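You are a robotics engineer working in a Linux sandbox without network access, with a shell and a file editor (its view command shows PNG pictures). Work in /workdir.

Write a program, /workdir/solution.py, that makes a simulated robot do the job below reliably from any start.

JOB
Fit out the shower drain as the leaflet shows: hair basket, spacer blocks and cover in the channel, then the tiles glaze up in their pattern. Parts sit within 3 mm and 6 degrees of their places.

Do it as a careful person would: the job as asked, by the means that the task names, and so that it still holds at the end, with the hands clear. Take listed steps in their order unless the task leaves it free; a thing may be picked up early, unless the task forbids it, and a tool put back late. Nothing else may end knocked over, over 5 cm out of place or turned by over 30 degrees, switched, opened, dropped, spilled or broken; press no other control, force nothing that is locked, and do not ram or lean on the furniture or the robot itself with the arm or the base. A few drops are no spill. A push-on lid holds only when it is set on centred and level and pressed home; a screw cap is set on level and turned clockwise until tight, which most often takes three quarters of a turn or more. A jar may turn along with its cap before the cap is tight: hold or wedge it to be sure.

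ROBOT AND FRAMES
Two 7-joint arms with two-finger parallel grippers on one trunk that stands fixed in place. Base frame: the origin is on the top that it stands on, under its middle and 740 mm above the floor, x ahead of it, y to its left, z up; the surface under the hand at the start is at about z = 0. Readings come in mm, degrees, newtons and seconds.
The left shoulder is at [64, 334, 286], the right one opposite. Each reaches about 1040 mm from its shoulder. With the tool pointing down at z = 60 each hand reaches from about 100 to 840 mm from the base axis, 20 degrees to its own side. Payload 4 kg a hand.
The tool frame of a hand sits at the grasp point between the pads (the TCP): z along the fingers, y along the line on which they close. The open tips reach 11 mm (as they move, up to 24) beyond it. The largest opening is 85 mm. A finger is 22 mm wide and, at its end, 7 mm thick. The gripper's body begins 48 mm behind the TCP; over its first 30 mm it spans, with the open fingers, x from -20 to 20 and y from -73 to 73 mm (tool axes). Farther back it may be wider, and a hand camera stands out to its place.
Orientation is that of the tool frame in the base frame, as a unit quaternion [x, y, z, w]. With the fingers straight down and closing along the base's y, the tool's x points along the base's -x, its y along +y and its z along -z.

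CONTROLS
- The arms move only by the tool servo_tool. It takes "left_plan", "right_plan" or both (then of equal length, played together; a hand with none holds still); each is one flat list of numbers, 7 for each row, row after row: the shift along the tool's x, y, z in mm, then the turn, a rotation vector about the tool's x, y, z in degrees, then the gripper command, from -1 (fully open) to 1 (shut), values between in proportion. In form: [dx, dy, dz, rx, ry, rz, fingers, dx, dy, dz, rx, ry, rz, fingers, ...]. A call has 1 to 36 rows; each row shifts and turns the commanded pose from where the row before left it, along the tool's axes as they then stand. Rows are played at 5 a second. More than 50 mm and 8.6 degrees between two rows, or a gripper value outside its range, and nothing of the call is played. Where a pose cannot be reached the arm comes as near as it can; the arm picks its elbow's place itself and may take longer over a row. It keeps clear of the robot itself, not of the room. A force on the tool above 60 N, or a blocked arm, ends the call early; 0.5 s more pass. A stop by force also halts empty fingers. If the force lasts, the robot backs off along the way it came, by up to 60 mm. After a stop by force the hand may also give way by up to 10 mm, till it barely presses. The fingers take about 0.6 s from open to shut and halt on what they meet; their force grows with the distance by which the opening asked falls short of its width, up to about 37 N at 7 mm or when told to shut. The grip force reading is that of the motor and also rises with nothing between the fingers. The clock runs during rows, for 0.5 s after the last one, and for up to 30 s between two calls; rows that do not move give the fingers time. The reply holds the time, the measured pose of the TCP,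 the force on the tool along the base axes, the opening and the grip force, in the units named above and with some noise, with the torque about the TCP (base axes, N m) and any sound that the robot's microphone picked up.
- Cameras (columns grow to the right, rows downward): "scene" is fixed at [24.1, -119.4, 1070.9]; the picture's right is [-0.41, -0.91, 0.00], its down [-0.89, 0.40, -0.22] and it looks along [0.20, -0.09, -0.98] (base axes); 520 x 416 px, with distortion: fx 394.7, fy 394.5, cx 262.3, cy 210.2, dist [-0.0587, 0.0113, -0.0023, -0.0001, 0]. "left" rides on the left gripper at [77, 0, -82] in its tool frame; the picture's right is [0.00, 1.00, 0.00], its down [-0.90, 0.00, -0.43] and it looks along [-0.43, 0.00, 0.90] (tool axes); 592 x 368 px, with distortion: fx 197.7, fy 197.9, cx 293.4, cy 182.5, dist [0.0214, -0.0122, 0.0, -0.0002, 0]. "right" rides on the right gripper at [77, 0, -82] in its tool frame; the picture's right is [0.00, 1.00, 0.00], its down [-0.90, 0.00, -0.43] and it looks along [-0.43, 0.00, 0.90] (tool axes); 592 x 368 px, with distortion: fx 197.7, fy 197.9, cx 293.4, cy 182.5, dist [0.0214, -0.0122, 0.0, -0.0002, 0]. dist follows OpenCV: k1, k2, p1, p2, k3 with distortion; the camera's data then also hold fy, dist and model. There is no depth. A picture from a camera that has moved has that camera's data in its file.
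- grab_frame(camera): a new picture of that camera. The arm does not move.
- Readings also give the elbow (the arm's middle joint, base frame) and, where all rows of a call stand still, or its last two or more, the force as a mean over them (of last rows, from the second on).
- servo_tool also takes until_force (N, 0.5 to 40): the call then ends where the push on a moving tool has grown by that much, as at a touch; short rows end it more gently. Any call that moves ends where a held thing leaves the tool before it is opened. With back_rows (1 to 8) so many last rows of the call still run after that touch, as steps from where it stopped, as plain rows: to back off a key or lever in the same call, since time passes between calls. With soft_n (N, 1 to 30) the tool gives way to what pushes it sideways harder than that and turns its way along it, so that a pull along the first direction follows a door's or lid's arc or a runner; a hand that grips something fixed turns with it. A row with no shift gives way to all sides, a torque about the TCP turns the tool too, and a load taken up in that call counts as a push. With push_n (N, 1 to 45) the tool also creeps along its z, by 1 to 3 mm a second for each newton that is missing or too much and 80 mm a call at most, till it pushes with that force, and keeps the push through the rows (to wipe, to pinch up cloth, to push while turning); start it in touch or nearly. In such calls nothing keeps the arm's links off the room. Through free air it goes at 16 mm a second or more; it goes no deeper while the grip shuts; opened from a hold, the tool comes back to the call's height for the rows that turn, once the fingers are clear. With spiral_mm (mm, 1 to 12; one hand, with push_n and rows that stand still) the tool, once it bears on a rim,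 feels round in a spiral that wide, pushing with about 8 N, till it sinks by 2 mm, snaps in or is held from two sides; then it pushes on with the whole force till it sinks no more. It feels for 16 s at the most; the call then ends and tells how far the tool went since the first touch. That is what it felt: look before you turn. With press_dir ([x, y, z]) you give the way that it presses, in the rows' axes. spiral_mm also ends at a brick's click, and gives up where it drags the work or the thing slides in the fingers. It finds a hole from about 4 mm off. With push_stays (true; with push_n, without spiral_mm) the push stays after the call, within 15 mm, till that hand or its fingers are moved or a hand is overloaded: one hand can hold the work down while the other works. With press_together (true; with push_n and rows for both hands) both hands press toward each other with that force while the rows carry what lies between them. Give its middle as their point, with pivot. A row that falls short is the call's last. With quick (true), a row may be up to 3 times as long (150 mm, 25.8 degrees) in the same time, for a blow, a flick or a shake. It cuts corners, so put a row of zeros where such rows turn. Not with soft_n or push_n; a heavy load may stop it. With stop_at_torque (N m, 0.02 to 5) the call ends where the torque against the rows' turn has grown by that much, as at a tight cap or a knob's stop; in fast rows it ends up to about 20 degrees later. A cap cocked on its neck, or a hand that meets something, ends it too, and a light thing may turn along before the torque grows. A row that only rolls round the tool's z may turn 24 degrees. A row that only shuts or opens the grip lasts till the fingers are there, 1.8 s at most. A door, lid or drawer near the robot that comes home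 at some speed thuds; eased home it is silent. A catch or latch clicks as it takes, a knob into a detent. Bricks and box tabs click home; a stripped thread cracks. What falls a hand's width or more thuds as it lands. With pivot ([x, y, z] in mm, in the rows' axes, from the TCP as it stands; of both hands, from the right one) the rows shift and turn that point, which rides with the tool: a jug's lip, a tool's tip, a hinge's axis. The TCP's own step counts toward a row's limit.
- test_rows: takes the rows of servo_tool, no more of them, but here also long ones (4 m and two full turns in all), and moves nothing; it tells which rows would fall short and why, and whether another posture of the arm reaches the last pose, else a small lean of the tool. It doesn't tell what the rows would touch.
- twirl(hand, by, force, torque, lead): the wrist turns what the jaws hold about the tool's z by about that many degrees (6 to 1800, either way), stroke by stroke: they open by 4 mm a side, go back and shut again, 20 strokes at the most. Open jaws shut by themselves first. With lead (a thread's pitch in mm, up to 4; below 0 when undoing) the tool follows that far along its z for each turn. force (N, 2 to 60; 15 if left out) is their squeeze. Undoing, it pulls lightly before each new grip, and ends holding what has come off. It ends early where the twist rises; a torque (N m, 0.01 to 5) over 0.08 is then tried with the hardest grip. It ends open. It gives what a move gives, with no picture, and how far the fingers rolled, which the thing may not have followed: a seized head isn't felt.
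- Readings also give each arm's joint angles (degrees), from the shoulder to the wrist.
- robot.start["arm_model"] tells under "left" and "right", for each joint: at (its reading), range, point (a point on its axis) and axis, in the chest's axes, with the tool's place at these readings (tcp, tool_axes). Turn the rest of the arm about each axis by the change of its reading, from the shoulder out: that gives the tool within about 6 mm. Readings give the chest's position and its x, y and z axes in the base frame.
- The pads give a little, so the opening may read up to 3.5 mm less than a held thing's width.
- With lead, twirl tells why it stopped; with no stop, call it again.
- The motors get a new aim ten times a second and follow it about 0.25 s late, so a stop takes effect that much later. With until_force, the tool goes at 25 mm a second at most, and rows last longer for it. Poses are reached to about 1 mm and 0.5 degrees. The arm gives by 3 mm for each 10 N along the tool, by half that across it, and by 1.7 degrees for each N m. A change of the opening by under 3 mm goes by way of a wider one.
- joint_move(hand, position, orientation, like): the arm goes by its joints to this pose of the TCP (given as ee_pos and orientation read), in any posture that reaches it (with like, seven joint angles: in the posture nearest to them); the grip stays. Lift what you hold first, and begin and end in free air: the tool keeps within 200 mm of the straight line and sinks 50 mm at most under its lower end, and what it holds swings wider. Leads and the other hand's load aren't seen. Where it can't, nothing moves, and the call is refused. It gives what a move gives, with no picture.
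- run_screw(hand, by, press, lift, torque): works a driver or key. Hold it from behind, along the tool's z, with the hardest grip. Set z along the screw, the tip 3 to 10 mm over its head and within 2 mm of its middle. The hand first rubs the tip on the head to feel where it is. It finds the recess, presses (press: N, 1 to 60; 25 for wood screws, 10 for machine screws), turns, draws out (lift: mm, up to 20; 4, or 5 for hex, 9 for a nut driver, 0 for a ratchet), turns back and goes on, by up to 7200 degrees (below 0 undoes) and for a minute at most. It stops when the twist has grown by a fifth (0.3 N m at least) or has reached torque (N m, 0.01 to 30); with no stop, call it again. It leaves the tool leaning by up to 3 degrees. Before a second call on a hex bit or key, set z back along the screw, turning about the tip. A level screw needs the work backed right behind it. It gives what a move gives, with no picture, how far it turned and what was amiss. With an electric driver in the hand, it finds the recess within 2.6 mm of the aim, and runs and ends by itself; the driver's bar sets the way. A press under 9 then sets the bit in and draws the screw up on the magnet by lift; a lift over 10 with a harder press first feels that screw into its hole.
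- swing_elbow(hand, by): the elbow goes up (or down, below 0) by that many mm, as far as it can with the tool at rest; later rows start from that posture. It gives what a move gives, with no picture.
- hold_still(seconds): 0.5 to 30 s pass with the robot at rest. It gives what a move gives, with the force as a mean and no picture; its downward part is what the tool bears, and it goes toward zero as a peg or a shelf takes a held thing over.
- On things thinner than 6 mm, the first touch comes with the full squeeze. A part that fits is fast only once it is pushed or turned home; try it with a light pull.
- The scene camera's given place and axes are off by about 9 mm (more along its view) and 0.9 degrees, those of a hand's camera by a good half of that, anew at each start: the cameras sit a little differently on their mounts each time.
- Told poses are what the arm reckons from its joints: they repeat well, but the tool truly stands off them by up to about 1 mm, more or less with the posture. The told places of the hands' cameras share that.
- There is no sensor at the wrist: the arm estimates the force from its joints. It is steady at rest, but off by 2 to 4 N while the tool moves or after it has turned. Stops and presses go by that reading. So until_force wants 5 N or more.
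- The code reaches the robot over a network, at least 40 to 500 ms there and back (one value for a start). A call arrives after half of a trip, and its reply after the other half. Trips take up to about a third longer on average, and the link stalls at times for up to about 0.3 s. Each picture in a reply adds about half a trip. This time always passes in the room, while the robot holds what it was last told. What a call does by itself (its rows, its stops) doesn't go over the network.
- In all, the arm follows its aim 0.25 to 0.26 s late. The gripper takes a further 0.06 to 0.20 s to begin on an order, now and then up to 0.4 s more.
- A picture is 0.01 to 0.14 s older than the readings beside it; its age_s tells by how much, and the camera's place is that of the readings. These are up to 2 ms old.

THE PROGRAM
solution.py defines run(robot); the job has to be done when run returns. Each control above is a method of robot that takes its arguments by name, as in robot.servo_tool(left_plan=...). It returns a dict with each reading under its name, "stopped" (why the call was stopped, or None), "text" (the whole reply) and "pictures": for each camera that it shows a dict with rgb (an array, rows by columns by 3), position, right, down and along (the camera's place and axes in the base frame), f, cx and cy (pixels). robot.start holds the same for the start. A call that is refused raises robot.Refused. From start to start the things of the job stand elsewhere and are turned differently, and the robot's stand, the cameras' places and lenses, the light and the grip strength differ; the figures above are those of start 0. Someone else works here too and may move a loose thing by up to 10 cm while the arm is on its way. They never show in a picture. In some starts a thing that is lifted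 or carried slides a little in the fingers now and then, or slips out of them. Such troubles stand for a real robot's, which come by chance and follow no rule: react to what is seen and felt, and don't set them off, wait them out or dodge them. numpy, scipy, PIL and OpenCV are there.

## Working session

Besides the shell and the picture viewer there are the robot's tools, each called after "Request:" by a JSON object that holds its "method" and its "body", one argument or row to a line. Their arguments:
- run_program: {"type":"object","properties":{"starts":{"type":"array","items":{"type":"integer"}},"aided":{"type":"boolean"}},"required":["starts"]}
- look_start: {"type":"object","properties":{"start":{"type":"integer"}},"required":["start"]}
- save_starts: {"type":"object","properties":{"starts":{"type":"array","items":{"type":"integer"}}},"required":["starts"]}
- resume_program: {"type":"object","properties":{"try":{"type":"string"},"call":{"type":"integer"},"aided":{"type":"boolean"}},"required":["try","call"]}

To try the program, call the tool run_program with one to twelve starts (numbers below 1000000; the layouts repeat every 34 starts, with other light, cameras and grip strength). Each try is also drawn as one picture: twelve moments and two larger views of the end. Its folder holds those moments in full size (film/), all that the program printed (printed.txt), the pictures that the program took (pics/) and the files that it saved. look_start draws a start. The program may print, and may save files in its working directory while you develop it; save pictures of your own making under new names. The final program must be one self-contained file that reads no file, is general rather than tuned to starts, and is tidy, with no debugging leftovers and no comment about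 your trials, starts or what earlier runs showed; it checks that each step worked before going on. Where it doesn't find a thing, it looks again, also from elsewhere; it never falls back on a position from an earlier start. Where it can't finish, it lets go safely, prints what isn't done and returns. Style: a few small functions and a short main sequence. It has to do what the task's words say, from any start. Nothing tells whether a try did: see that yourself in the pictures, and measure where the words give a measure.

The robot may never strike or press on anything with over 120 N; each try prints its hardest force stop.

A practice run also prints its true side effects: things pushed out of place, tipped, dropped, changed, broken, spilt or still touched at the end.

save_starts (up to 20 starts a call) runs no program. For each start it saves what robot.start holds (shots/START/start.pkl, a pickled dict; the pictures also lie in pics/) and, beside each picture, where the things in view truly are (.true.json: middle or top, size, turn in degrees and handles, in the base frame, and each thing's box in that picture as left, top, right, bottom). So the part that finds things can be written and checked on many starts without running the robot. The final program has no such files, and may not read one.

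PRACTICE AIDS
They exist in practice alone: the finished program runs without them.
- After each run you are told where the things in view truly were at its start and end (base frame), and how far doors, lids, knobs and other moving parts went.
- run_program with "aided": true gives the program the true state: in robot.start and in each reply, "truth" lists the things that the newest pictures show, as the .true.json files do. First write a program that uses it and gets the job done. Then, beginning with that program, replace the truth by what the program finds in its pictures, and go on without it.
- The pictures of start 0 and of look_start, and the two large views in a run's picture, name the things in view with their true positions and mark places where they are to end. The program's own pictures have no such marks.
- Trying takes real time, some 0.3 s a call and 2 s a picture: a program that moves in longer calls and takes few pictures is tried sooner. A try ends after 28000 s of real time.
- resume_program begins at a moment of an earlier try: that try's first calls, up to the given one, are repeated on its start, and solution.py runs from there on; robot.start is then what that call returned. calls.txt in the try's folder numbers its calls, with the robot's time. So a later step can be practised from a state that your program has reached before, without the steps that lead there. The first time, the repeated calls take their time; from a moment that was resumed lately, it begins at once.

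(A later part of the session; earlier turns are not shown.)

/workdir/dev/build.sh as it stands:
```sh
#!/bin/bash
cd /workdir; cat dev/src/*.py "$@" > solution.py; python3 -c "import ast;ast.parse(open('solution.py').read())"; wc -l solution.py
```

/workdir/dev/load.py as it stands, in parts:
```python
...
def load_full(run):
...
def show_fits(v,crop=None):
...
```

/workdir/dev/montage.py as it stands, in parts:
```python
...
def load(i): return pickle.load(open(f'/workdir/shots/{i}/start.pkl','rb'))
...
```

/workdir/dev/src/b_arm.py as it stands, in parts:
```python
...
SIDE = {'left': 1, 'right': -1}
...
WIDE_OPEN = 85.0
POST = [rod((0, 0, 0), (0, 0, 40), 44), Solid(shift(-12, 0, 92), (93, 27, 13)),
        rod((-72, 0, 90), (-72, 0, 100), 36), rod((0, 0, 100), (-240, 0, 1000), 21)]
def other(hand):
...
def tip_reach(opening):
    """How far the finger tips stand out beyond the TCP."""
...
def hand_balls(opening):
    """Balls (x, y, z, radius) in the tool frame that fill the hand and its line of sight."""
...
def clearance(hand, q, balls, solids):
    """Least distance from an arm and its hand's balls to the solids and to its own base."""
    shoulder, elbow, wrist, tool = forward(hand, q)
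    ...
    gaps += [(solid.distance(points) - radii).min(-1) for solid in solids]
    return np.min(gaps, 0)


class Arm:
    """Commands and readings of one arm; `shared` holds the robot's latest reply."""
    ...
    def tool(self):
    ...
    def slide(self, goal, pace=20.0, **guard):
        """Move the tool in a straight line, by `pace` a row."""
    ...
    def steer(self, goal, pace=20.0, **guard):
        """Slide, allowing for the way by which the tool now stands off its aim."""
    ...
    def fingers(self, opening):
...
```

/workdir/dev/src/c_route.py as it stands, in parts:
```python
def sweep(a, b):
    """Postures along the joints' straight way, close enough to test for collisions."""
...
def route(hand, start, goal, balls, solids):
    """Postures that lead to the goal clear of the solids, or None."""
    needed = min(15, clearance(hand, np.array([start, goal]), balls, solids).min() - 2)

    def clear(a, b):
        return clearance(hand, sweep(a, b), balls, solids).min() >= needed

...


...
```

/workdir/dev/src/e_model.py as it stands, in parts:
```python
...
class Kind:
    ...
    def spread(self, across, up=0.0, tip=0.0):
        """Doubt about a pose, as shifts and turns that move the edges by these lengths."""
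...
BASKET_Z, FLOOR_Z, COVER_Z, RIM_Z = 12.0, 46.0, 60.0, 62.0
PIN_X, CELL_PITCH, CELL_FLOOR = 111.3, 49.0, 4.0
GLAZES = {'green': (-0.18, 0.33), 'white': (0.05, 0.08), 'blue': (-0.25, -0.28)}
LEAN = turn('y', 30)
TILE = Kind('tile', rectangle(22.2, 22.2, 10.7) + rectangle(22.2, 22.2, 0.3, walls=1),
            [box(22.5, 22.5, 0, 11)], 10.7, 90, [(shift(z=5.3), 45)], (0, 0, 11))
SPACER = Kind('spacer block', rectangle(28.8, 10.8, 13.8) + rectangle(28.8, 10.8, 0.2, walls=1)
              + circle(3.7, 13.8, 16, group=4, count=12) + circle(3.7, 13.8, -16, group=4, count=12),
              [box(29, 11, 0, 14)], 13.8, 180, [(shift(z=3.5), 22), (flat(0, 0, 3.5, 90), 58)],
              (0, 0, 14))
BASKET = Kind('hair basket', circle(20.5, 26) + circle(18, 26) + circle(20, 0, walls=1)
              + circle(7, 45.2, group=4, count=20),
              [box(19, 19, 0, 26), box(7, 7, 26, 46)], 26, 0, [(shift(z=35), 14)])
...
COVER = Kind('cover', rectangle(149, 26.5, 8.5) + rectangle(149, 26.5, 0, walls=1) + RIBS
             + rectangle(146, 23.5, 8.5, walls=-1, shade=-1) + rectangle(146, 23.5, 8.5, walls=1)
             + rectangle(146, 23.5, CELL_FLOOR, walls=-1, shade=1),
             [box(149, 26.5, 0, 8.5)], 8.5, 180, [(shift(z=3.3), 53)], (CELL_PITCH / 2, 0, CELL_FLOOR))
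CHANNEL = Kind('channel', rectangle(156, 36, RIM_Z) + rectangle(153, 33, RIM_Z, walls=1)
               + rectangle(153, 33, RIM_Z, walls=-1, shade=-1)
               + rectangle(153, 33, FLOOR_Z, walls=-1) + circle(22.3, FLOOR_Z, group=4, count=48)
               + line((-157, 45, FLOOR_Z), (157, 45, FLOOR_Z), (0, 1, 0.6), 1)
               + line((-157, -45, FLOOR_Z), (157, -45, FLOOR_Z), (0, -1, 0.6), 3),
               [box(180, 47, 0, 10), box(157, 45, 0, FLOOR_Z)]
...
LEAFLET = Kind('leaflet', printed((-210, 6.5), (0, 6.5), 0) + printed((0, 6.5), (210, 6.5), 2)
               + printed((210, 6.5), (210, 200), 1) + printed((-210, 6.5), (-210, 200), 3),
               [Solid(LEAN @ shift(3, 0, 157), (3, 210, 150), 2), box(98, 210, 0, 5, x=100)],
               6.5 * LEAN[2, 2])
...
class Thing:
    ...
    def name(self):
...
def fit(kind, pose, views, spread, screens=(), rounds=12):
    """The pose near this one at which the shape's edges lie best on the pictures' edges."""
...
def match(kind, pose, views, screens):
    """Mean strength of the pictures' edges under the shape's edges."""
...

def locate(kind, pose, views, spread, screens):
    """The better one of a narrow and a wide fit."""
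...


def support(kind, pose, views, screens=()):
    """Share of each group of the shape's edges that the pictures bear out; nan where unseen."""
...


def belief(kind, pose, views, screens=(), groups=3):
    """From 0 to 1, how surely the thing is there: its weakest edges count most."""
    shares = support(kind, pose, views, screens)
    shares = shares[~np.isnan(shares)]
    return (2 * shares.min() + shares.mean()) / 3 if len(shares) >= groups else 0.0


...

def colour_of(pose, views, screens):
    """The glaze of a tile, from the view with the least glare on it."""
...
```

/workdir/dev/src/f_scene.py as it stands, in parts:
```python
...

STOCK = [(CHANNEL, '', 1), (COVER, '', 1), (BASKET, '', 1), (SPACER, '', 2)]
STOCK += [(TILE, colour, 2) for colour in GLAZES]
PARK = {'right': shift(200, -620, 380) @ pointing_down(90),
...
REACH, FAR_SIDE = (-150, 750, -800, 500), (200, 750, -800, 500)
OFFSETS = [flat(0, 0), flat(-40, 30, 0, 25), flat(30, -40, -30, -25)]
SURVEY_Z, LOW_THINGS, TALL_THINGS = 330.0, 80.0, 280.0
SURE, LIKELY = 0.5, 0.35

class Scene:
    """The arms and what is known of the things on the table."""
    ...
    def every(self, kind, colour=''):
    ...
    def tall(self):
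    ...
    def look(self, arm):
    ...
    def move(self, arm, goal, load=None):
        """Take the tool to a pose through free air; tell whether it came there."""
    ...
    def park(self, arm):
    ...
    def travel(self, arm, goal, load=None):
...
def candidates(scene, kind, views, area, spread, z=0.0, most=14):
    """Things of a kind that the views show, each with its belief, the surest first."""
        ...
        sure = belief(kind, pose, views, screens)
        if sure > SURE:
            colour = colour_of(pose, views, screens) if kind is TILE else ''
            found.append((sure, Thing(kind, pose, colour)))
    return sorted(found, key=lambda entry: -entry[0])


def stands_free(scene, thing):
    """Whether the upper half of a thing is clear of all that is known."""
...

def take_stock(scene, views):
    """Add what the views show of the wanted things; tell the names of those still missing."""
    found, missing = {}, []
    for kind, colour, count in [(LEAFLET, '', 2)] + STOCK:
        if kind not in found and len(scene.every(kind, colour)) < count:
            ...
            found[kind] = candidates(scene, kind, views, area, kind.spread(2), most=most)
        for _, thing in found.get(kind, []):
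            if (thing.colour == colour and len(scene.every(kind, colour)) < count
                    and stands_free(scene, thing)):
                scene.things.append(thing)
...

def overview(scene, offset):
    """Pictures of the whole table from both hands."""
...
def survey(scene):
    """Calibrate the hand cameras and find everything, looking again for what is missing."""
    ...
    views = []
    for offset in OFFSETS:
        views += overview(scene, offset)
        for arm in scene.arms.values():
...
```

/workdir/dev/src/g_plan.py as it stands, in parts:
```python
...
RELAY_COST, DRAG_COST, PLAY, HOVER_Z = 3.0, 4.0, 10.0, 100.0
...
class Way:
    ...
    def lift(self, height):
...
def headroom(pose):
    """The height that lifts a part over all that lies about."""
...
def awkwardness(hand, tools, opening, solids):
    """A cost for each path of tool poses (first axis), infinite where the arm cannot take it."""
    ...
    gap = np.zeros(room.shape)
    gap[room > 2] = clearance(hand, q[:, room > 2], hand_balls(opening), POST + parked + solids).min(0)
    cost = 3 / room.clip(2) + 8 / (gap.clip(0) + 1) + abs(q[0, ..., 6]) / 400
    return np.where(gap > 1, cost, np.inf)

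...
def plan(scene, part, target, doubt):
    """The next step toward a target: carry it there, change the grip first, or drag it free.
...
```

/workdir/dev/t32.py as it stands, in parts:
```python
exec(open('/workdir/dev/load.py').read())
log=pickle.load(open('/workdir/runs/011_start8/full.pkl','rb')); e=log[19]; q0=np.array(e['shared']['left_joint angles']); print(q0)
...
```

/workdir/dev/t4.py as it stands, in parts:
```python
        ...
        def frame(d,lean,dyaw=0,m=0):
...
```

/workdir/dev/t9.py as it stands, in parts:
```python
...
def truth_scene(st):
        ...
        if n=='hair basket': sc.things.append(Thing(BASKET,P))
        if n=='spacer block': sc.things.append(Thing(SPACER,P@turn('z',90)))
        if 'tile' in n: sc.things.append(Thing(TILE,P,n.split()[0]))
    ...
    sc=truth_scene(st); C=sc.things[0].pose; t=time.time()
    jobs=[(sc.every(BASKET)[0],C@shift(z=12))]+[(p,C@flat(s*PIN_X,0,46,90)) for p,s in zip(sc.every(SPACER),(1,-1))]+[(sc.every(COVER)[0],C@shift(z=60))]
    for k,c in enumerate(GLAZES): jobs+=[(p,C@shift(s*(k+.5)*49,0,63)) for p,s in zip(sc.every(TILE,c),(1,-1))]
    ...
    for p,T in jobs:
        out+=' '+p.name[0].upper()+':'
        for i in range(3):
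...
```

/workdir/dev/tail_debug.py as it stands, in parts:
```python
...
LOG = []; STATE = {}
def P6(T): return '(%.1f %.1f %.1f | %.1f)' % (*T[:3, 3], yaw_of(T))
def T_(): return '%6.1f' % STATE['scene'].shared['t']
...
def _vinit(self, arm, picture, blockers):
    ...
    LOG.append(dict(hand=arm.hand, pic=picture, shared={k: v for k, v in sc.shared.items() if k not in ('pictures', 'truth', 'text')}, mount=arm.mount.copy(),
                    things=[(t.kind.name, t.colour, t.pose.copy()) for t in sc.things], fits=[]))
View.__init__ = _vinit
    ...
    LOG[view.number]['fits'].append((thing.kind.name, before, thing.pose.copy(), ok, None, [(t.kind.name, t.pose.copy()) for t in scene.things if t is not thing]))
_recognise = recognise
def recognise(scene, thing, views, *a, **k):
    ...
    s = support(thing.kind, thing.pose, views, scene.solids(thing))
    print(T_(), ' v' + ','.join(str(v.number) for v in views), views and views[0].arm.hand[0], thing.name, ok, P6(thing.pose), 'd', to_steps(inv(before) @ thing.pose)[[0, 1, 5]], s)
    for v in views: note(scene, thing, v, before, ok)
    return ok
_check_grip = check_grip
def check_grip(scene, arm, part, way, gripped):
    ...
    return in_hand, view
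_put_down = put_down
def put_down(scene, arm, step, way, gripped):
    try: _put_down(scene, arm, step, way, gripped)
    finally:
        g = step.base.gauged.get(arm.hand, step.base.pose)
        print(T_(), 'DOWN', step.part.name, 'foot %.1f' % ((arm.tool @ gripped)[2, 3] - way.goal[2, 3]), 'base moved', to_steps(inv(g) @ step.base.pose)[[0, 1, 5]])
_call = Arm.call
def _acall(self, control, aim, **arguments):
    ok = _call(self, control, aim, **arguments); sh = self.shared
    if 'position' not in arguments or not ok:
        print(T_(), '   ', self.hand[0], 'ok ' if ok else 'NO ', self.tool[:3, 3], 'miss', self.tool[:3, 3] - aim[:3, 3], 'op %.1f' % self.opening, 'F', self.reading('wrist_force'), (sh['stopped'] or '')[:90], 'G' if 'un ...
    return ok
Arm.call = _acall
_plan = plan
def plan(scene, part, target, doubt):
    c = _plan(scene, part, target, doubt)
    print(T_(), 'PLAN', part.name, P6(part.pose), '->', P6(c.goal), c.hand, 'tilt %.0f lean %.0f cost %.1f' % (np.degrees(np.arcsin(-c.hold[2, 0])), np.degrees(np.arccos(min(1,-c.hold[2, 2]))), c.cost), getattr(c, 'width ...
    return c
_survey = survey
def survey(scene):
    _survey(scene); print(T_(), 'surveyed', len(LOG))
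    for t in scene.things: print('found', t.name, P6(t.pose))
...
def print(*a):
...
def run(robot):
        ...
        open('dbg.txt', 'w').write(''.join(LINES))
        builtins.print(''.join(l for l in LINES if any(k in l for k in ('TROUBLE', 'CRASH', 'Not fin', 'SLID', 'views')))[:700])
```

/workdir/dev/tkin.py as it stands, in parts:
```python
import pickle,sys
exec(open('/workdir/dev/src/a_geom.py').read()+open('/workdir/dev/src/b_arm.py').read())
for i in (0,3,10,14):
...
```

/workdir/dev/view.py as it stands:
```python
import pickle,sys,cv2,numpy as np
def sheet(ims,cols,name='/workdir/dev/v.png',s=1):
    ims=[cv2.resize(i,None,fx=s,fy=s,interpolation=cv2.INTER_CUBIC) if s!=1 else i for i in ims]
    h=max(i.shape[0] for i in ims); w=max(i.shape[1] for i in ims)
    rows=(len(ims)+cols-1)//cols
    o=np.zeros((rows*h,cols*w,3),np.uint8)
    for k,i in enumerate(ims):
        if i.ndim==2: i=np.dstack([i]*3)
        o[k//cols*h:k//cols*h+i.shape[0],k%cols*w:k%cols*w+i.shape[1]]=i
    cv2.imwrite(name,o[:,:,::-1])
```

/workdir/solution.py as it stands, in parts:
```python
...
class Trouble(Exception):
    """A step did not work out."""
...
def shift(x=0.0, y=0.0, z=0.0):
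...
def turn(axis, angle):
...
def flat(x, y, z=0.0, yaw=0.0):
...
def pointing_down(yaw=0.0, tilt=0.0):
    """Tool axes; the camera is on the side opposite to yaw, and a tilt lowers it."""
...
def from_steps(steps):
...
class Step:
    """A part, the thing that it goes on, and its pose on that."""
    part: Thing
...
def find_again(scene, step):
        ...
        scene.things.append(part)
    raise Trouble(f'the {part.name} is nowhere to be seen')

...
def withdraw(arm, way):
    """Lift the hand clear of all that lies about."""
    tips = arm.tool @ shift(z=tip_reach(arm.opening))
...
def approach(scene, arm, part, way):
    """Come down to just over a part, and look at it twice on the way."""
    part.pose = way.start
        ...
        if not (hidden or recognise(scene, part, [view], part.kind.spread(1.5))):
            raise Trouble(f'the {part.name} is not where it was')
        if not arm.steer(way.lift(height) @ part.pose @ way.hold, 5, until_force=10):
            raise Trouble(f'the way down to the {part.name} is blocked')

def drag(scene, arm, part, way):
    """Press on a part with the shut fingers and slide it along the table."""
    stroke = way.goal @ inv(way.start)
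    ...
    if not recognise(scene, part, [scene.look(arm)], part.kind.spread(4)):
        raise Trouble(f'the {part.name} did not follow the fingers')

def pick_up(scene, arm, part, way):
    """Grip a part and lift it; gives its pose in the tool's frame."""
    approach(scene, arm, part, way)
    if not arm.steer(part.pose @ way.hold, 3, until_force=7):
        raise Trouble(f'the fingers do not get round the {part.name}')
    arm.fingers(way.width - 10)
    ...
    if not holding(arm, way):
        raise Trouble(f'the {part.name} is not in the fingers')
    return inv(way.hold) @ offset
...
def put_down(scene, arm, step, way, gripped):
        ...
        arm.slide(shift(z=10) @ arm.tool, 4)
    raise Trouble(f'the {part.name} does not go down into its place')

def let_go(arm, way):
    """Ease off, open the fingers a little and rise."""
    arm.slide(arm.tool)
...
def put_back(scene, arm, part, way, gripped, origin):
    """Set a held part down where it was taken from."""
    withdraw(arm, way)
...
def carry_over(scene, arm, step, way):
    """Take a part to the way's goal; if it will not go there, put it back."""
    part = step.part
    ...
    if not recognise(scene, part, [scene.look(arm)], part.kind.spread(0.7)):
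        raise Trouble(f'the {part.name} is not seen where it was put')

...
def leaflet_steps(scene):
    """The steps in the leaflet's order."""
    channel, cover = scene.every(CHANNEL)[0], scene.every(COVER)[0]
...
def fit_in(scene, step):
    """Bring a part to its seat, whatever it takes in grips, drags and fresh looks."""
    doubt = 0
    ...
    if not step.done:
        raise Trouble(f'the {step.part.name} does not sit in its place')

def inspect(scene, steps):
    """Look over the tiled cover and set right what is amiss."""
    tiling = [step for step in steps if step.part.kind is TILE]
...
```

```bash
cd /workdir && grep -v '^ *[0-9.]*     [lr] ' runs/011_start17/dbg.txt | awk '($1>=1568 && $1<=1640) || ($1>=1746 && $1<=1815)' | cut -c1-150; grep -v '^ *[0-9.]*     [lr] ' runs/011_start31/dbg.txt | awk '$1>=647' | cut -c1-150
```

```text
1568.2 DOWN blue tile foot 0.1 base moved [-0.93  2.1  -0.06]
1572.2  v155 r blue tile True (294.4 -261.0 64.0 | 89.6) d [-0.13 -0.04  0.4 ] [0.89 0.75 0.89 0.86  nan]
1573.5 SEAT blue tile True [ 1.62 -0.77  0.  ] yaw 0.2 tip 0.0
1573.5 PLAN blue tile (509.3 -30.1 0.0 | 4.1) -> (291.0 -507.6 64.0 | 89.4) right tilt 0 lean 0 cost 1.9 45 True doubt 0
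1586.3  v156 r blue tile True (508.5 -30.2 0.0 | -86.1) d [ 0.05 -0.83 -0.17] [0.75 0.79 0.78 0.86  nan]
1590.5  v157 r blue tile False (508.5 -30.2 0.0 | -86.1) d [ 0.  0. -0.] [0.93 0.43 0.2  0.89  nan]
1590.5 TROUBLE the blue tile is not where it was
1620.2 FOUND blue tile (509.2 -29.9 0.0 | 3.6) [0. 0. 1.]
1620.2 PLAN blue tile (509.2 -29.9 0.0 | 3.6) -> (291.0 -507.6 64.0 | 89.4) right tilt 0 lean 0 cost 2.8 45 True doubt 1
1635.8  v161 r blue tile True (508.4 -30.3 0.0 | -86.4) d [ 0.35 -0.87  0.05] [0.82 0.86 0.7  0.89  nan]
1640.0  v162 r blue tile True (509.4 -29.7 0.0 | -86.1) d [-0.53  1.03  0.23] [0.93 0.57 0.4  0.93  nan]
1746.4 FOUND blue tile (509.6 -29.1 0.0 | 3.6) [0. 0. 1.]
1746.4 PLAN blue tile (509.6 -29.1 0.0 | 3.6) -> (291.6 -507.6 64.0 | 89.5) right tilt 0 lean 0 cost 2.5 45 True doubt 2
1762.3  v172 r blue tile True (508.8 -29.7 0.0 | -86.6) d [ 0.5  -0.87 -0.23] [0.79 0.75 0.62 0.86  nan]
1766.5  v173 r blue tile False (508.8 -29.7 0.0 | -86.6) d [0. 0. 0.] [0.89 0.57 0.24 0.75  nan]
1766.5 TROUBLE the blue tile is not where it was
1796.1 FOUND blue tile (509.6 -29.3 0.0 | 3.3) [0. 0. 1.]
1796.1 PLAN blue tile (509.6 -29.3 0.0 | 3.3) -> (291.6 -507.6 64.0 | -90.5) right tilt 0 lean 0 cost 3.0 45 True doubt 3
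1810.9  v177 r blue tile True (508.8 -29.6 0.0 | -86.6) d [ 0.29 -0.79  0.11] [0.86 0.82 0.62 0.86  nan]
found leaflet (496.4 -313.9 0.0 | -0.7)
found leaflet (493.5 236.2 0.0 | 0.4)
found channel (295.0 -382.6 0.0 | -90.1)
found cover (443.2 -364.2 0.0 | -85.5)
found hair basket (94.2 -47.1 0.0 | -0.1)
found spacer block (155.0 34.7 0.0 | -49.5)
found spacer block (324.9 -111.7 0.0 | 35.7)
found green tile (430.9 -112.2 0.0 | 2.0)
found green tile (238.9 -140.1 0.0 | -34.8)
found white tile (243.1 -36.6 0.0 | 5.8)
found white tile (359.9 -41.5 0.0 | 17.1)
found blue tile (287.7 42.8 0.0 | -15.6)
found blue tile (581.4 -47.3 0.0 | -0.5)
 650.9  v71 l blue tile True (295.6 -260.6 64.0 | 89.7) d [ 0.17 -0.09  0.1 ] [0.89 0.54 0.93 0.79  nan]
 652.1 SEAT blue tile True [ 0.26 -0.59  0.  ] yaw -0.3 tip 0.0
 652.1 PLAN blue tile (581.4 -47.3 0.0 | -0.5) -> (491.4 -47.3 0.0 | -0.5) left tilt -14 lean 16 cost 8.8 0 False doubt 0
 663.3  v72 l blue tile True (581.8 -47.7 0.0 | 0.1) d [ 0.42 -0.4   0.64] [0.92 0.82  nan 0.57  nan]
 667.5  v73 l blue tile True (581.5 -47.6 0.0 | -0.9) d [-0.23  0.14 -1.  ] [0.78 0.76  nan 0.6   nan]
 678.6  v74 l blue tile True (494.8 -48.4 0.0 | -1.1) d [ 3.22 -0.76 -0.19] [0.9  0.89  nan 0.93  nan]
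 679.8 PLAN blue tile (494.8 -48.4 0.0 | -1.1) -> (294.8 -505.8 64.0 | 90.0) right tilt 0 lean 0 cost 1.6 45 True doubt 0
 693.9  v75 r blue tile True (495.6 -49.1 0.0 | -90.6) d [0.7  0.85 0.46] [0.93 0.86 0.58 0.79  nan]
 698.1  v76 r blue tile True (495.6 -49.0 0.0 | -91.3) d [-0.1   0.04 -0.7 ] [0.93 0.64 0.5  0.89  nan]
 714.0  v77 held blue tile (295.1 -506.9 99.7 | 90.2)  [-0.33 -0.   -0.  ] b 0.73
 715.8  v78 held blue tile (294.3 -506.3 80.8 | 89.8)  [-0.36 -0.   -0.  ] b 0.72
 721.7 DOWN blue tile foot -0.1 base moved [ 0.37 -0.02 -0.04]
 725.7  v79 r blue tile False (294.9 -506.1 64.0 | 89.8) d [-0.  0. -0.] [0.86 0.61 0.89 0.93  nan]
 725.7 TROUBLE the blue tile is not seen where it was put
 754.1 FOUND blue tile (294.9 -506.3 64.0 | 89.9) [0. 0. 1.]
 754.1 SEAT blue tile True [0.02 0.03 0.  ] yaw -0.1 tip 0.0
 784.3  v83,84,85 r cover True (295.0 -385.0 60.0 | 90.1) d [-1.2  -0.04  0.06] [ nan 0.96 0.8  0.97  nan]
 784.3  v83,84,85 r green tile True (295.8 -358.6 64.0 | 90.2) d [-0.   -0.    0.02] [0.92 0.86 0.88 0.86  nan]
 784.3  v83,84,85 r green tile True (294.7 -408.7 64.0 | 90.5) d [-0.59 -0.74  0.3 ] [0.88 0.82 0.94 0.64  nan]
 784.3  v83,84,85 r white tile True (295.1 -311.3 64.0 | 90.0) d [-0.3   0.02  0.2 ] [0.96 0.95 0.94 0.94  nan]
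 784.3  v83,84,85 r white tile True (294.9 -456.7 64.0 | 90.0) d [-0.09 -0.27 -0.22] [0.97 0.83 0.96 0.62  nan]
 784.3  v83,84,85 r blue tile True (295.1 -261.2 64.0 | 89.7) d [-0.65  0.53 -0.02] [0.9  0.79 0.91 0.78  nan]
 784.3  v83,84,85 r blue tile False (294.9 -506.3 64.0 | 89.9) d [ 0.  0. -0.] [0.75 0.82 0.9  0.84  nan]
 815.5 FOUND blue tile (295.3 -506.3 64.0 | 89.9) [0. 0. 1.]
 815.5 SEAT green tile True [ 1.93 -0.83  0.  ] yaw 0.2 tip 0.0
 815.5 SEAT green tile True [0.89 0.26 0.  ] yaw 0.5 tip 0.0
 815.5 SEAT white tile True [ 0.22 -0.22  0.  ] yaw -0.1 tip 0.0
 815.5 SEAT white tile True [1.89 0.1  0.  ] yaw -0.1 tip 0.0
 815.5 SEAT blue tile True [ 1.34 -0.22  0.  ] yaw -0.4 tip 0.0
 815.5 SEAT blue tile True [ 1.27 -0.21  0.  ] yaw -0.2 tip 0.0
channel (294.8 -383.3 0.0 | -90.1) views 89 t  824.0
```

```bash
cd /workdir && cat > dev/t33.py <<'EOF'
exec(open('/workdir/dev/load.py').read())
ims=[]
for a in sys.argv[1:]:
    run,ks=a.split(':'); arms,V=load_full(run)
    for k in ks.split(','):
        im=np.ascontiguousarray(show_fits(V[int(k)],(130,480,420,770))); cv2.putText(im,run[-2:]+':'+k,(5,30),0,.7,(0,255,255),2); ims.append(im)
sheet(ims,3,s=1.3)
EOF
python3 dev/t33.py 011_start17:156,157,173 011_start31:76,79,54
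```

```text
(no output)
```

View /workdir/dev/v.png

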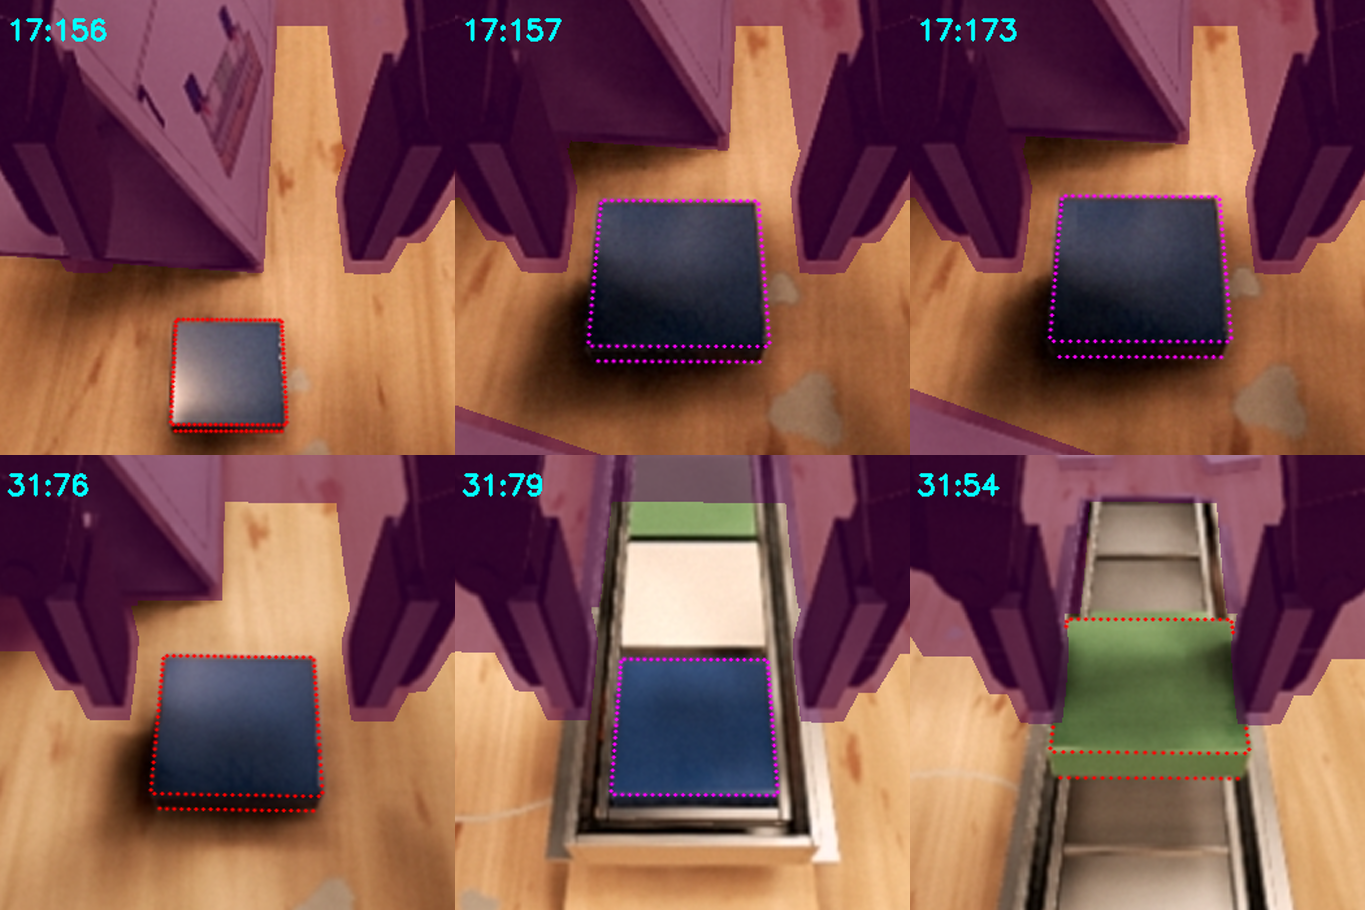

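```bash
cd /workdir && cp solution.py dev/solution_011.py && python3 - <<'EOF'
def sub(p,old,new,cnt=1):
    s=open(p).read(); assert s.count(old)>=1,(p,old); open(p,'w').write(s.replace(old,new))
def between(p,a,b,new):
    s=open(p).read(); i=s.index(a); j=s.index(b,i) if b else len(s); open(p,'w').write(s[:i]+new+s[j:])
# arm / route
sub('dev/src/b_arm.py','"""Least distance from an arm and its hand\'s balls to the solids and to its own base."""','"""Distances from an arm and its hand\'s balls to its own base and to each solid (last axis)."""')
sub('dev/src/b_arm.py','    return np.min(gaps, 0)\n','    return np.stack(gaps, -1)\n')
sub('dev/src/c_route.py','needed = min(15, clearance(hand, np.array([start, goal]), balls, solids).min() - 2)','needed = np.minimum(15, clearance(hand, np.array([start, goal]), balls, solids).min(0) - 2)')
sub('dev/src/c_route.py','return clearance(hand, sweep(a, b), balls, solids).min() >= needed','return (clearance(hand, sweep(a, b), balls, solids) >= needed).all()')
sub('dev/src/g_plan.py','''    gap[room > 2] = clearance(hand, q[:, room > 2], hand_balls(opening), POST + parked + solids).min(0)
''','''    gap[room > 2] = clearance(hand, q[:, room > 2], hand_balls(opening),
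                              POST + parked + solids).min((0, -1))
''')
# model
sub('dev/src/e_model.py',"GLAZES = {'green': (-0.18, 0.33), 'white': (0.05, 0.08), 'blue': (-0.25, -0.28)}",
 "PATTERN = ('green', 'white', 'blue')        # from the middle of the cover to its ends\nTINTS = {'green': (-0.18, 0.33), 'white': (0.05, 0.08), 'blue': (-0.25, -0.28), 'orange': (0.6, 0.9)}")
between('dev/src/e_model.py','def locate(','def support(','')
sub('dev/src/e_model.py','''    shares = shares[~np.isnan(shares)]
    return (2 * shares.min() + shares.mean()) / 3 if len(shares) >= groups else 0.0
''','''    shares = np.sort(shares[~np.isnan(shares)])
    return (2 * shares[:2].mean() + shares.mean()) / 3 if len(shares) >= groups else 0.0
''')
between('dev/src/e_model.py','def colour_of(',None,'''def colour_of(kind, pose, views, screens):
    """The colour of a tile or block, from the view with the least glare on it."""
    if kind not in (TILE, SPACER):
        return ''
    points = apply(pose, LATTICE[::4] * kind.body[0].half * (0.65, 0.65, 0) + (0, 0, kind.level))
    colours = []
    for view in views:
        pixels = view.pixels(points)
        keep = view.sample(pixels, view.open) > 0
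        for solid in screens:
            keep &= ~solid.hides(view.camera[:3, 3], points)
        if keep.mean() > 0.5:
            colours.append(np.median(view.sample(pixels)[keep], 0))
    seen = tint(min(colours, key=sum, default=(255, 255, 255)))
    return min(TINTS, key=lambda name: np.linalg.norm(seen - TINTS[name]))
''')
# scene
p='dev/src/f_scene.py'
sub(p,"STOCK = [(CHANNEL, '', 1), (COVER, '', 1), (BASKET, '', 1), (SPACER, '', 2)]\nSTOCK += [(TILE, colour, 2) for colour in GLAZES]",
 "STOCK = [(LEAFLET, '', 2), (CHANNEL, '', 1), (COVER, '', 1), (BASKET, '', 1), (SPACER, 'orange', 2)]\nSTOCK += [(TILE, colour, 2) for colour in PATTERN]")
sub(p,"SURE, LIKELY = 0.5, 0.35","SURE, LIKELY, POSSIBLE = 0.53, 0.43, 0.35")
sub(p,'''        if sure > SURE:
            colour = colour_of(pose, views, screens) if kind is TILE else ''
            found.append((sure, Thing(kind, pose, colour)))
''','''        if sure > POSSIBLE:
            found.append((sure, Thing(kind, pose, colour_of(kind, pose, views, screens))))
''')
sub(p,"def take_stock(scene, views):","def take_stock(scene, views, least):")
sub(p,"in [(LEAFLET, '', 2)] + STOCK:","in STOCK:")
sub(p,'''        for _, thing in found.get(kind, []):
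            if (thing.colour == colour and len(scene.every(kind, colour)) < count
''','''        for sure, thing in found.get(kind, []):
            if (sure > least and thing.colour == colour and len(scene.every(kind, colour)) < count
''')
sub(p,"    for offset in OFFSETS:\n","    for offset, least in zip(OFFSETS, (SURE, LIKELY, POSSIBLE)):\n")
sub(p,"take_stock(scene, views)\n        if not","take_stock(scene, views, least)\n        if not")
EOF
cat > dev/src/h_act.py <<'EOF'


# ---------------------------------------------------------------- looking closely

@dataclass
class Step:
    """A part, the thing that it goes on, and its pose on that."""
    part: Thing
    base: Thing
    seat: np.ndarray
    tolerance: float = 4.5      # a part in a hole, on pins or in a cell cannot be far off
    felt: bool = False          # whether the part was felt to go right down

    @property
    def target(self):
        return self.base.pose @ self.seat

    @property
    def done(self):
        error = inv(self.target) @ self.part.pose
        swing = 120 * abs(error[1, 0]) if self.part.kind is COVER else 0
        return self.felt and np.linalg.norm(error[:3, 3]) + swing < self.tolerance


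def recognise(scene, thing, views, spread):
    """Correct a thing's pose by a narrow or a wide fit; tell whether the pictures bear it out."""
    kind, screens = thing.kind, scene.solids(thing)
    poses = [fit(kind, thing.pose, views, widen * spread, screens) for widen in (1, 2.5)]
    beliefs = [belief(kind, pose, views, screens, groups=1) for pose in poses]
    best = np.argmax(np.multiply(beliefs, [match(kind, pose, views, screens) for pose in poses]))
    if beliefs[best] > POSSIBLE:
        thing.pose = poses[best]
    return beliefs[best] > POSSIBLE


def look_round(scene, centre, sides, distances, hands=tuple(SIDE)):
    """Pictures of a place from several sides."""
    yaw, tilt, distance = np.reshape(np.meshgrid(np.arange(0, 360, 30), (0, -20, 20), distances),
                                     (3, -1))
    tools = shift(*centre) @ pointing_down(yaw, tilt) @ shift(-30, 0, -distance)
    solids = scene.tall() + [box(2000, 2000, -100, LOW_THINGS + 10)]
    costs = np.array([awkwardness(hand, tools[None], WIDE_OPEN, solids) for hand in hands])
    costs += abs(tilt) / 20 + distance / 200
    views = []
    for _ in range(sides):
        hand, k = np.unravel_index(costs.argmin(), costs.shape)
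        arm = scene.arms[hands[hand]]
        if costs.min() < np.inf and scene.park(scene.arms[other(arm.hand)]):
            arm.fingers(WIDE_OPEN)
            if scene.move(arm, tools[k]):
                views.append(scene.look(arm))
        costs[:, np.cos(np.radians(yaw - yaw[k])) > 0.4] += 100
        costs[hand] -= 1
    return views


def gauge(scene, thing, hand):
    """Measure the channel or cover with one hand, for the hands' reckonings differ a little."""
    views = look_round(scene, (*thing.pose[:2, 3], RIM_Z), 3, (80, 130), [hand])
    recognise(scene, thing, views, thing.kind.spread(1.5))
    thing.gauged[hand] = thing.pose
    return views


def search(scene, step, views, seated, astray):
    """The likeliest pose of a part: flat on the table or, if asked, in its seat or astray."""
    part, screens = step.part, scene.solids()
    kind, twins = part.kind, scene.every(part.kind, part.colour)
    for view in views:
        view.uncover(scene.tall() + [solid for twin in twins for solid in twin.solids])
    found = candidates(scene, kind, views, REACH, kind.spread(2))
    if seated:
        pose = fit(kind, step.target, views, kind.spread(1.5), screens)
        sure = belief(kind, pose, views, screens, groups=1 if kind is BASKET else 3)
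        found.append((sure, Thing(kind, pose, colour_of(kind, pose, views, screens))))
    corners = scene.every(CHANNEL)[0].points[:, :2]
    on_channel = np.c_[corners.min(0) - 40, corners.max(0) + 40].ravel()
    for area, z in [(REACH, 3)] + [(on_channel, z) for z in (46, 55, 65, 75)] if astray else ():
        found += [(sure - 0.05, thing) for sure, thing
                  in candidates(scene, kind, views, area, kind.spread(3, 4, 3), z, most=6)]
    found = [(sure, thing.pose) for sure, thing in found
             if sure > LIKELY and thing.colour == part.colour and stands_free(scene, thing)]
    return max(found, key=lambda entry: entry[0], default=(0, None))[1]


def find_again(scene, step):
    """Look for a part round its last known place, over the whole table and round its seat."""
    part = step.part
    scene.things.remove(part)
    views = look_round(scene, part.pose[:3, 3], 3, (170, 250))
    pose = search(scene, step, views, step.felt, False)
    if pose is None:
        views += overview(scene, OFFSETS[0])
        pose = search(scene, step, views, step.felt, False)
    if pose is None:
        views = look_round(scene, step.target[:3, 3], 4, (110, 190)) + views
        pose = search(scene, step, views, True, True)
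    if pose is None:
        pose = search(scene, step, overview(scene, OFFSETS[1]) + views[:4], True, True)
    scene.things.append(part)
    if pose is None:
        raise Trouble(f'the {part.name} is nowhere to be seen')
    part.pose = pose


# ---------------------------------------------------------------- handling the parts

NUDGES = [(0, 0), (1.2, 0), (-1.2, 0), (0, 1.2), (0, -1.2),
          (1.3, 1.3), (-1.3, -1.3), (1.3, -1.3), (-1.3, 1.3), (2.4, 0), (-2.4, 0)]
ENTRY = {BASKET: 34, SPACER: 10, COVER: 2, TILE: 4.5}       # the depth of each part's seat


def holding(arm, way):
    return way.width - 5 < arm.opening < way.width + 4


def withdraw(arm, way):
    """Lift the hand clear of all that lies about."""
    tips = arm.tool @ shift(z=tip_reach(arm.opening))
    arm.slide(way.lift(max(HOVER_Z + 6 - tips[2, 3], 1)) @ arm.tool, 15)


def approach(scene, arm, part, way):
    """Come down to just over a part, and look at it twice on the way."""
    part.pose = way.start
    arm.fingers(way.width and way.width + PLAY)
    scene.travel(arm, way.lift(headroom(part.pose)) @ part.pose @ way.hold)
    for height in (22, 9):
        view = scene.look(arm)
        hidden = any(solid.hides(view.camera[:3, 3], part.points).mean() > 0.3 for solid in POST)
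        if not (hidden or recognise(scene, part, [view], part.kind.spread(1.5))):
            raise Trouble(f'the {part.name} is not where it was')
        if not arm.steer(way.lift(height) @ part.pose @ way.hold, 5, until_force=10):
            raise Trouble(f'the way down to the {part.name} is blocked')


def drag(scene, arm, part, way):
    """Press on a part with the shut fingers and slide it along the table."""
    stroke = way.goal @ inv(way.start)
    approach(scene, arm, part, way)
    arm.steer(way.lift(-3) @ part.pose @ way.hold, 2, until_force=5)
    arm.slide(stroke @ arm.tool, 4, push_n=7, press_dir=(-arm.tool[2, :3]).tolist())
    part.pose = stroke @ part.pose
    withdraw(arm, way)
    if not recognise(scene, part, [scene.look(arm)], part.kind.spread(4)):
        raise Trouble(f'the {part.name} did not follow the fingers')


def pick_up(scene, arm, part, way):
    """Grip a part and lift it; gives its pose in the tool's frame."""
    approach(scene, arm, part, way)
    if not arm.steer(part.pose @ way.hold, 3, until_force=7):
        raise Trouble(f'the fingers do not get round the {part.name}')
    arm.fingers(way.width - 10)
    offset = from_steps(way.slack * to_steps(way.hold @ inv(arm.tool) @ part.pose))
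    if holding(arm, way):
        arm.slide(shift(z=headroom(part.pose)) @ arm.tool, 15)
    else:
        arm.fingers(way.width + PLAY)
    if not holding(arm, way):
        raise Trouble(f'the {part.name} is not in the fingers')
    return inv(way.hold) @ offset


def lower(arm, pose, entry):
    """Lower the tool gently to a pose; tell how far above it the tool was held up."""
    for height, pace in ((entry + 10, 4), (entry + 1.5, 2), (-2, 1.3)):
        if not arm.steer(shift(z=height) @ pose, pace, until_force=5):
            break
    return arm.tool[2, 3] - pose[2, 3]


def put_down(scene, arm, step, way, in_hand):
    """Bring a held part over its goal and feel it down into place."""
    part, base = step.part, step.base
    seat, entry = inv(base.pose) @ way.goal, ENTRY[part.kind] if way.final else 0
    base.pose = base.gauged.get(arm.hand, base.pose)
    part.pose = arm.tool @ in_hand
    arrived = scene.move(arm, shift(z=headroom(way.goal)) @ base.pose @ seat @ inv(in_hand), part)
    if not (arrived and holding(arm, way)):
        raise Trouble(f'the {part.name} did not come over its place')
    view = scene.look(arm)
    in_hand = inv(arm.tool) @ fit(part.kind, arm.tool @ in_hand, [view],
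                                  part.kind.spread(0.7) * way.slack)
    part.pose = arm.tool @ in_hand
    if way.final and part.kind is not COVER:
        base.pose = fit(base.kind, base.pose, [view], base.kind.spread(0.5), scene.solids(base))
    for nudge in NUDGES if way.final else NUDGES[:1]:
        held_up = lower(arm, base.pose @ seat @ shift(*nudge) @ inv(in_hand), entry)
        part.pose = arm.tool @ in_hand
        if not holding(arm, way):
            break
        if held_up < (1.1 if way.final else 8):
            part.pose = flat(*part.pose[:2, 3], way.goal[2, 3], yaw_of(part.pose))
            return
        arm.slide(shift(z=max(entry + 10 - held_up, 3)) @ arm.tool, 4)
    base.gauged.clear()
    raise Trouble(f'the {part.name} does not go down into its place')


def let_go(arm, way):
    """Ease off, open the fingers a little and rise."""
    arm.slide(arm.tool)
    arm.fingers(way.width + 8)
    arm.slide(shift(z=25) @ arm.tool, 6)


def put_back(scene, arm, part, way, in_hand, origin):
    """Set a held part down where it was taken from."""
    arm.slide(shift(z=headroom(arm.tool @ in_hand)) @ arm.tool, 10)
    part.pose = arm.tool @ in_hand
    scene.move(arm, shift(z=headroom(origin)) @ origin @ inv(in_hand), part)
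    drop = (arm.tool @ in_hand)[2, 3] - origin[2, 3]
    arm.slide(shift(z=-drop - 2) @ arm.tool, 4, until_force=6)
    let_go(arm, way)


def carry_over(scene, arm, step, way):
    """Take a part to the way's goal; if it will not go there, put it back."""
    part = step.part
    in_hand = pick_up(scene, arm, part, way)
    origin, step.felt = part.pose, False
    part.gauged.clear()
    try:
        put_down(scene, arm, step, way, in_hand)
    except Trouble:
        if holding(arm, way):
            put_back(scene, arm, part, way, in_hand, origin)
        part.pose = origin
        raise
    let_go(arm, way)
    step.felt = way.final
    if not recognise(scene, part, [scene.look(arm)], part.kind.spread(0.7)):
        raise Trouble(f'the {part.name} is not seen where it was put')


# ---------------------------------------------------------------- the job

def leaflet_steps(scene):
    """The steps in the leaflet's order."""
    channel, cover = scene.every(CHANNEL)[0], scene.every(COVER)[0]
    steps = [Step(scene.every(BASKET)[0], channel, shift(z=BASKET_Z))]
    steps += [Step(spacer, channel, flat(side * PIN_X, 0, FLOOR_Z, 90))
              for spacer, side in zip(scene.every(SPACER, 'orange'), (1, -1))]
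    steps += [Step(cover, channel, shift(z=COVER_Z), tolerance=1.1)]
    steps += [Step(tile, cover, shift(side * (rank + 0.5) * CELL_PITCH, 0, CELL_FLOOR))
              for rank, colour in enumerate(PATTERN)
              for tile, side in zip(scene.every(TILE, colour), (1, -1))]
    return steps


def advance(scene, step, way):
    """Carry out one planned move of a part."""
    arm = scene.arms[way.hand]
    try:
        if way.width:
            carry_over(scene, arm, step, way)
        else:
            drag(scene, arm, step.part, way)
    finally:
        withdraw(arm, way)
    if way.final and step.part.kind is COVER:
        gauge(scene, step.part, way.hand)
        step.tolerance += 0.3


def fit_in(scene, step):
    """Bring a part to its seat, whatever it takes in grips, drags and fresh looks."""
    doubt = 0
    for _ in range(12):
        if step.done:
            return
        way = plan(scene, step.part, step.target, doubt)
        if way.final and way.hand not in step.base.gauged:
            gauge(scene, step.base, way.hand)
            way = plan(scene, step.part, step.target, doubt)
        try:
            advance(scene, step, way)
        except Trouble:
            doubt += 1
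            find_again(scene, step)
    if not step.done:
        raise Trouble(f'the {step.part.name} does not sit in its place')


def inspect(scene, steps):
    """Look over the tiled cover and set right what is amiss."""
    cover, *tiling = [step for step in steps if step.part.kind in (COVER, TILE)]
    hand = next(iter(cover.base.gauged), 'right')
    views = gauge(scene, cover.part, hand)
    cover.base.pose, cover.tolerance = cover.base.gauged.get(hand, cover.base.pose), 3.2
    for step in tiling:
        if not recognise(scene, step.part, views, TILE.spread(1)):
            find_again(scene, step)
    for step in [cover] + tiling:
        fit_in(scene, step)


def run(robot):
    scene, steps = Scene(robot), []
    try:
        survey(scene)
        steps = leaflet_steps(scene)
        for step in steps:
            fit_in(scene, step)
        inspect(scene, steps)
    except Trouble as trouble:
        undone = ', '.join(step.part.name for step in steps if not step.felt) or 'the check'
        print(f'Stopped: {trouble}. Not done: {undone if steps else "the whole job"}.')
    for arm in scene.arms.values():
        scene.park(arm)
EOF
python3 - <<'EOF'
p='/workdir/dev/tail_debug.py'; s=open(p).read()
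i=s.index('_check_grip = check_grip'); j=s.index('_call = Arm.call')
s=s[:i]+'''_put_down = put_down
def truth(name, near):
    tr = [t for t in STATE['scene'].shared.get('truth') or [] if name.split()[-1] in t['name'] and 'leaflet' not in t['name']]
    tr = sorted(tr, key=lambda t: np.linalg.norm(np.array(t['centre']) - near[:3, 3]))
    return '' if not tr else 'TRUE %s %s %s' % (tr[0]['centre'], tr[0]['yaw'], tr[0].get('size'))
def put_down(scene, arm, step, way, in_hand):
    STATE.update(step=step, way=way, in_hand=in_hand, g=step.base.gauged.get(arm.hand, step.base.pose), n=0, seat=inv(step.base.pose) @ way.goal)
    _put_down(scene, arm, step, way, in_hand)
_lower = lower
def lower(arm, pose, entry):
    step, way, g = STATE['step'], STATE['way'], STATE['g']; part = step.part
    if STATE['n'] == 0:
        STATE['held'] = inv(arm.tool) @ part.pose
        LOG[-1]['fits'].append((part.kind.name, arm.tool @ STATE['in_hand'], part.pose.copy(), True, None, []))
        print(T_(), ' v%d' % (len(LOG) - 1), 'held', part.name, P6(part.pose), 'dx %.2f' % np.linalg.norm((inv(STATE['in_hand']) @ STATE['held'])[:3, 3]), 'base moved', to_steps(inv(g) @ step.base.pose)[[0, 1, 5]], truth(part.name, part.pose))
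    STATE['n'] += 1
    up = _lower(arm, pose, entry)
    at = arm.tool @ STATE['held']; S = STATE['seat']; side = np.sign((inv(g @ S) @ arm.tool @ arm.mount)[:2, 3].round(-2) + 0)
    print(T_(), 'TRY', STATE['n'], arm.hand[0], part.name, 'up %.1f' % up, 'local', to_steps(inv(step.base.pose @ S) @ at)[[0, 1, 5]], 'gauge', to_steps(inv(g @ S) @ at)[:2], 'cam', side, 'cell %.0f' % (inv(g @ S) @ g)[0, 3])
    return up
'''+s[j:]
s=s.replace("to_steps(inv(before) @ thing.pose)[[0, 1, 5]], s)","to_steps(inv(before) @ thing.pose)[[0, 1, 5]], s, truth(thing.name, thing.pose))")
s=s.replace("things=[(t.kind.name","truth=sc.shared.get('truth'), things=[(t.kind.name")
s=s.replace("_look = None","")
s=s.replace("('TROUBLE', 'CRASH', 'Not fin', 'SLID', 'views')","('TROUBLE', 'CRASH', 'Stopped', 'views')")
s=s.replace("_recognise = recognise","""_look = Scene.look
def _slook(self, arm):
    robot = self.robot
    class Spy:
        def grab_frame(_, **k):
            r = robot.grab_frame(**k); self.shared['truth'] = r.get('truth'); return r
    self.robot = Spy()
    try: return _look(self, arm)
    finally: self.robot = robot
Scene.look = _slook
_recognise = recognise""")
open(p,'w').write(s)
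p='/workdir/dev/t9.py'; s=open(p).read(); s=s.replace('GLAZES','PATTERN').replace("Thing(SPACER,P@turn('z',90))","Thing(SPACER,P@turn('z',90),'orange')").replace("sc.every(SPACER)","sc.every(SPACER,'orange')").replace("p.name[0].upper()","(p.colour if p.kind is TILE else p.kind.name)[0].upper()"); open(p,'w').write(s)
EOF
dev/build.sh dev/tail_debug.py; python3 -m pyflakes solution.py 2>/dev/null | head; python3 dev/t9.py 8 16; python3 -c "
import json;print(json.load(open('shots/3/pics/000_scene.true.json'))['things'][:2])"
```

```text
1430 solution.py
 8 [ 295. -383.]  H:l-10 S:l0 S:r17 C:r10 G:l-10 G:r0 W:l-10 W:r0 B:l0 B:r0 0.9s
16 [ 295. -383.]  H:r10 S:l0 S:DRAG[l16 [-20  34] 14]>l0x>r0 C:r10 G:r24 G:l-17 W:l0 W:r0 B:l0 B:r0 8.1s
[{'name': 'hair basket', 'centre': [325.0, 124.0, 23.0], 'size': [41.0, 41.0, 46.0], 'yaw': 60.0, 'tilt': 0, 'foot_top_z': [0.0, 47.0], 'box': [226, 167, 242, 185]}, {'name': 'spacer block', 'centre': [107.0, -35.0, 7.0], 'size': [22.0, 58.0, 14.0], 'yaw': -180.0, 'tilt': 0, 'foot_top_z': [0.0, 14.0], 'box': [261, 262, 285, 277]}]
```

```bash
cd /workdir && sed -i "s/tr\[0\].get('size'))/'tilt %s' % tr[0].get('tilt'))/" dev/tail_debug.py && dev/build.sh dev/tail_debug.py
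```

```text
1430 solution.py
```

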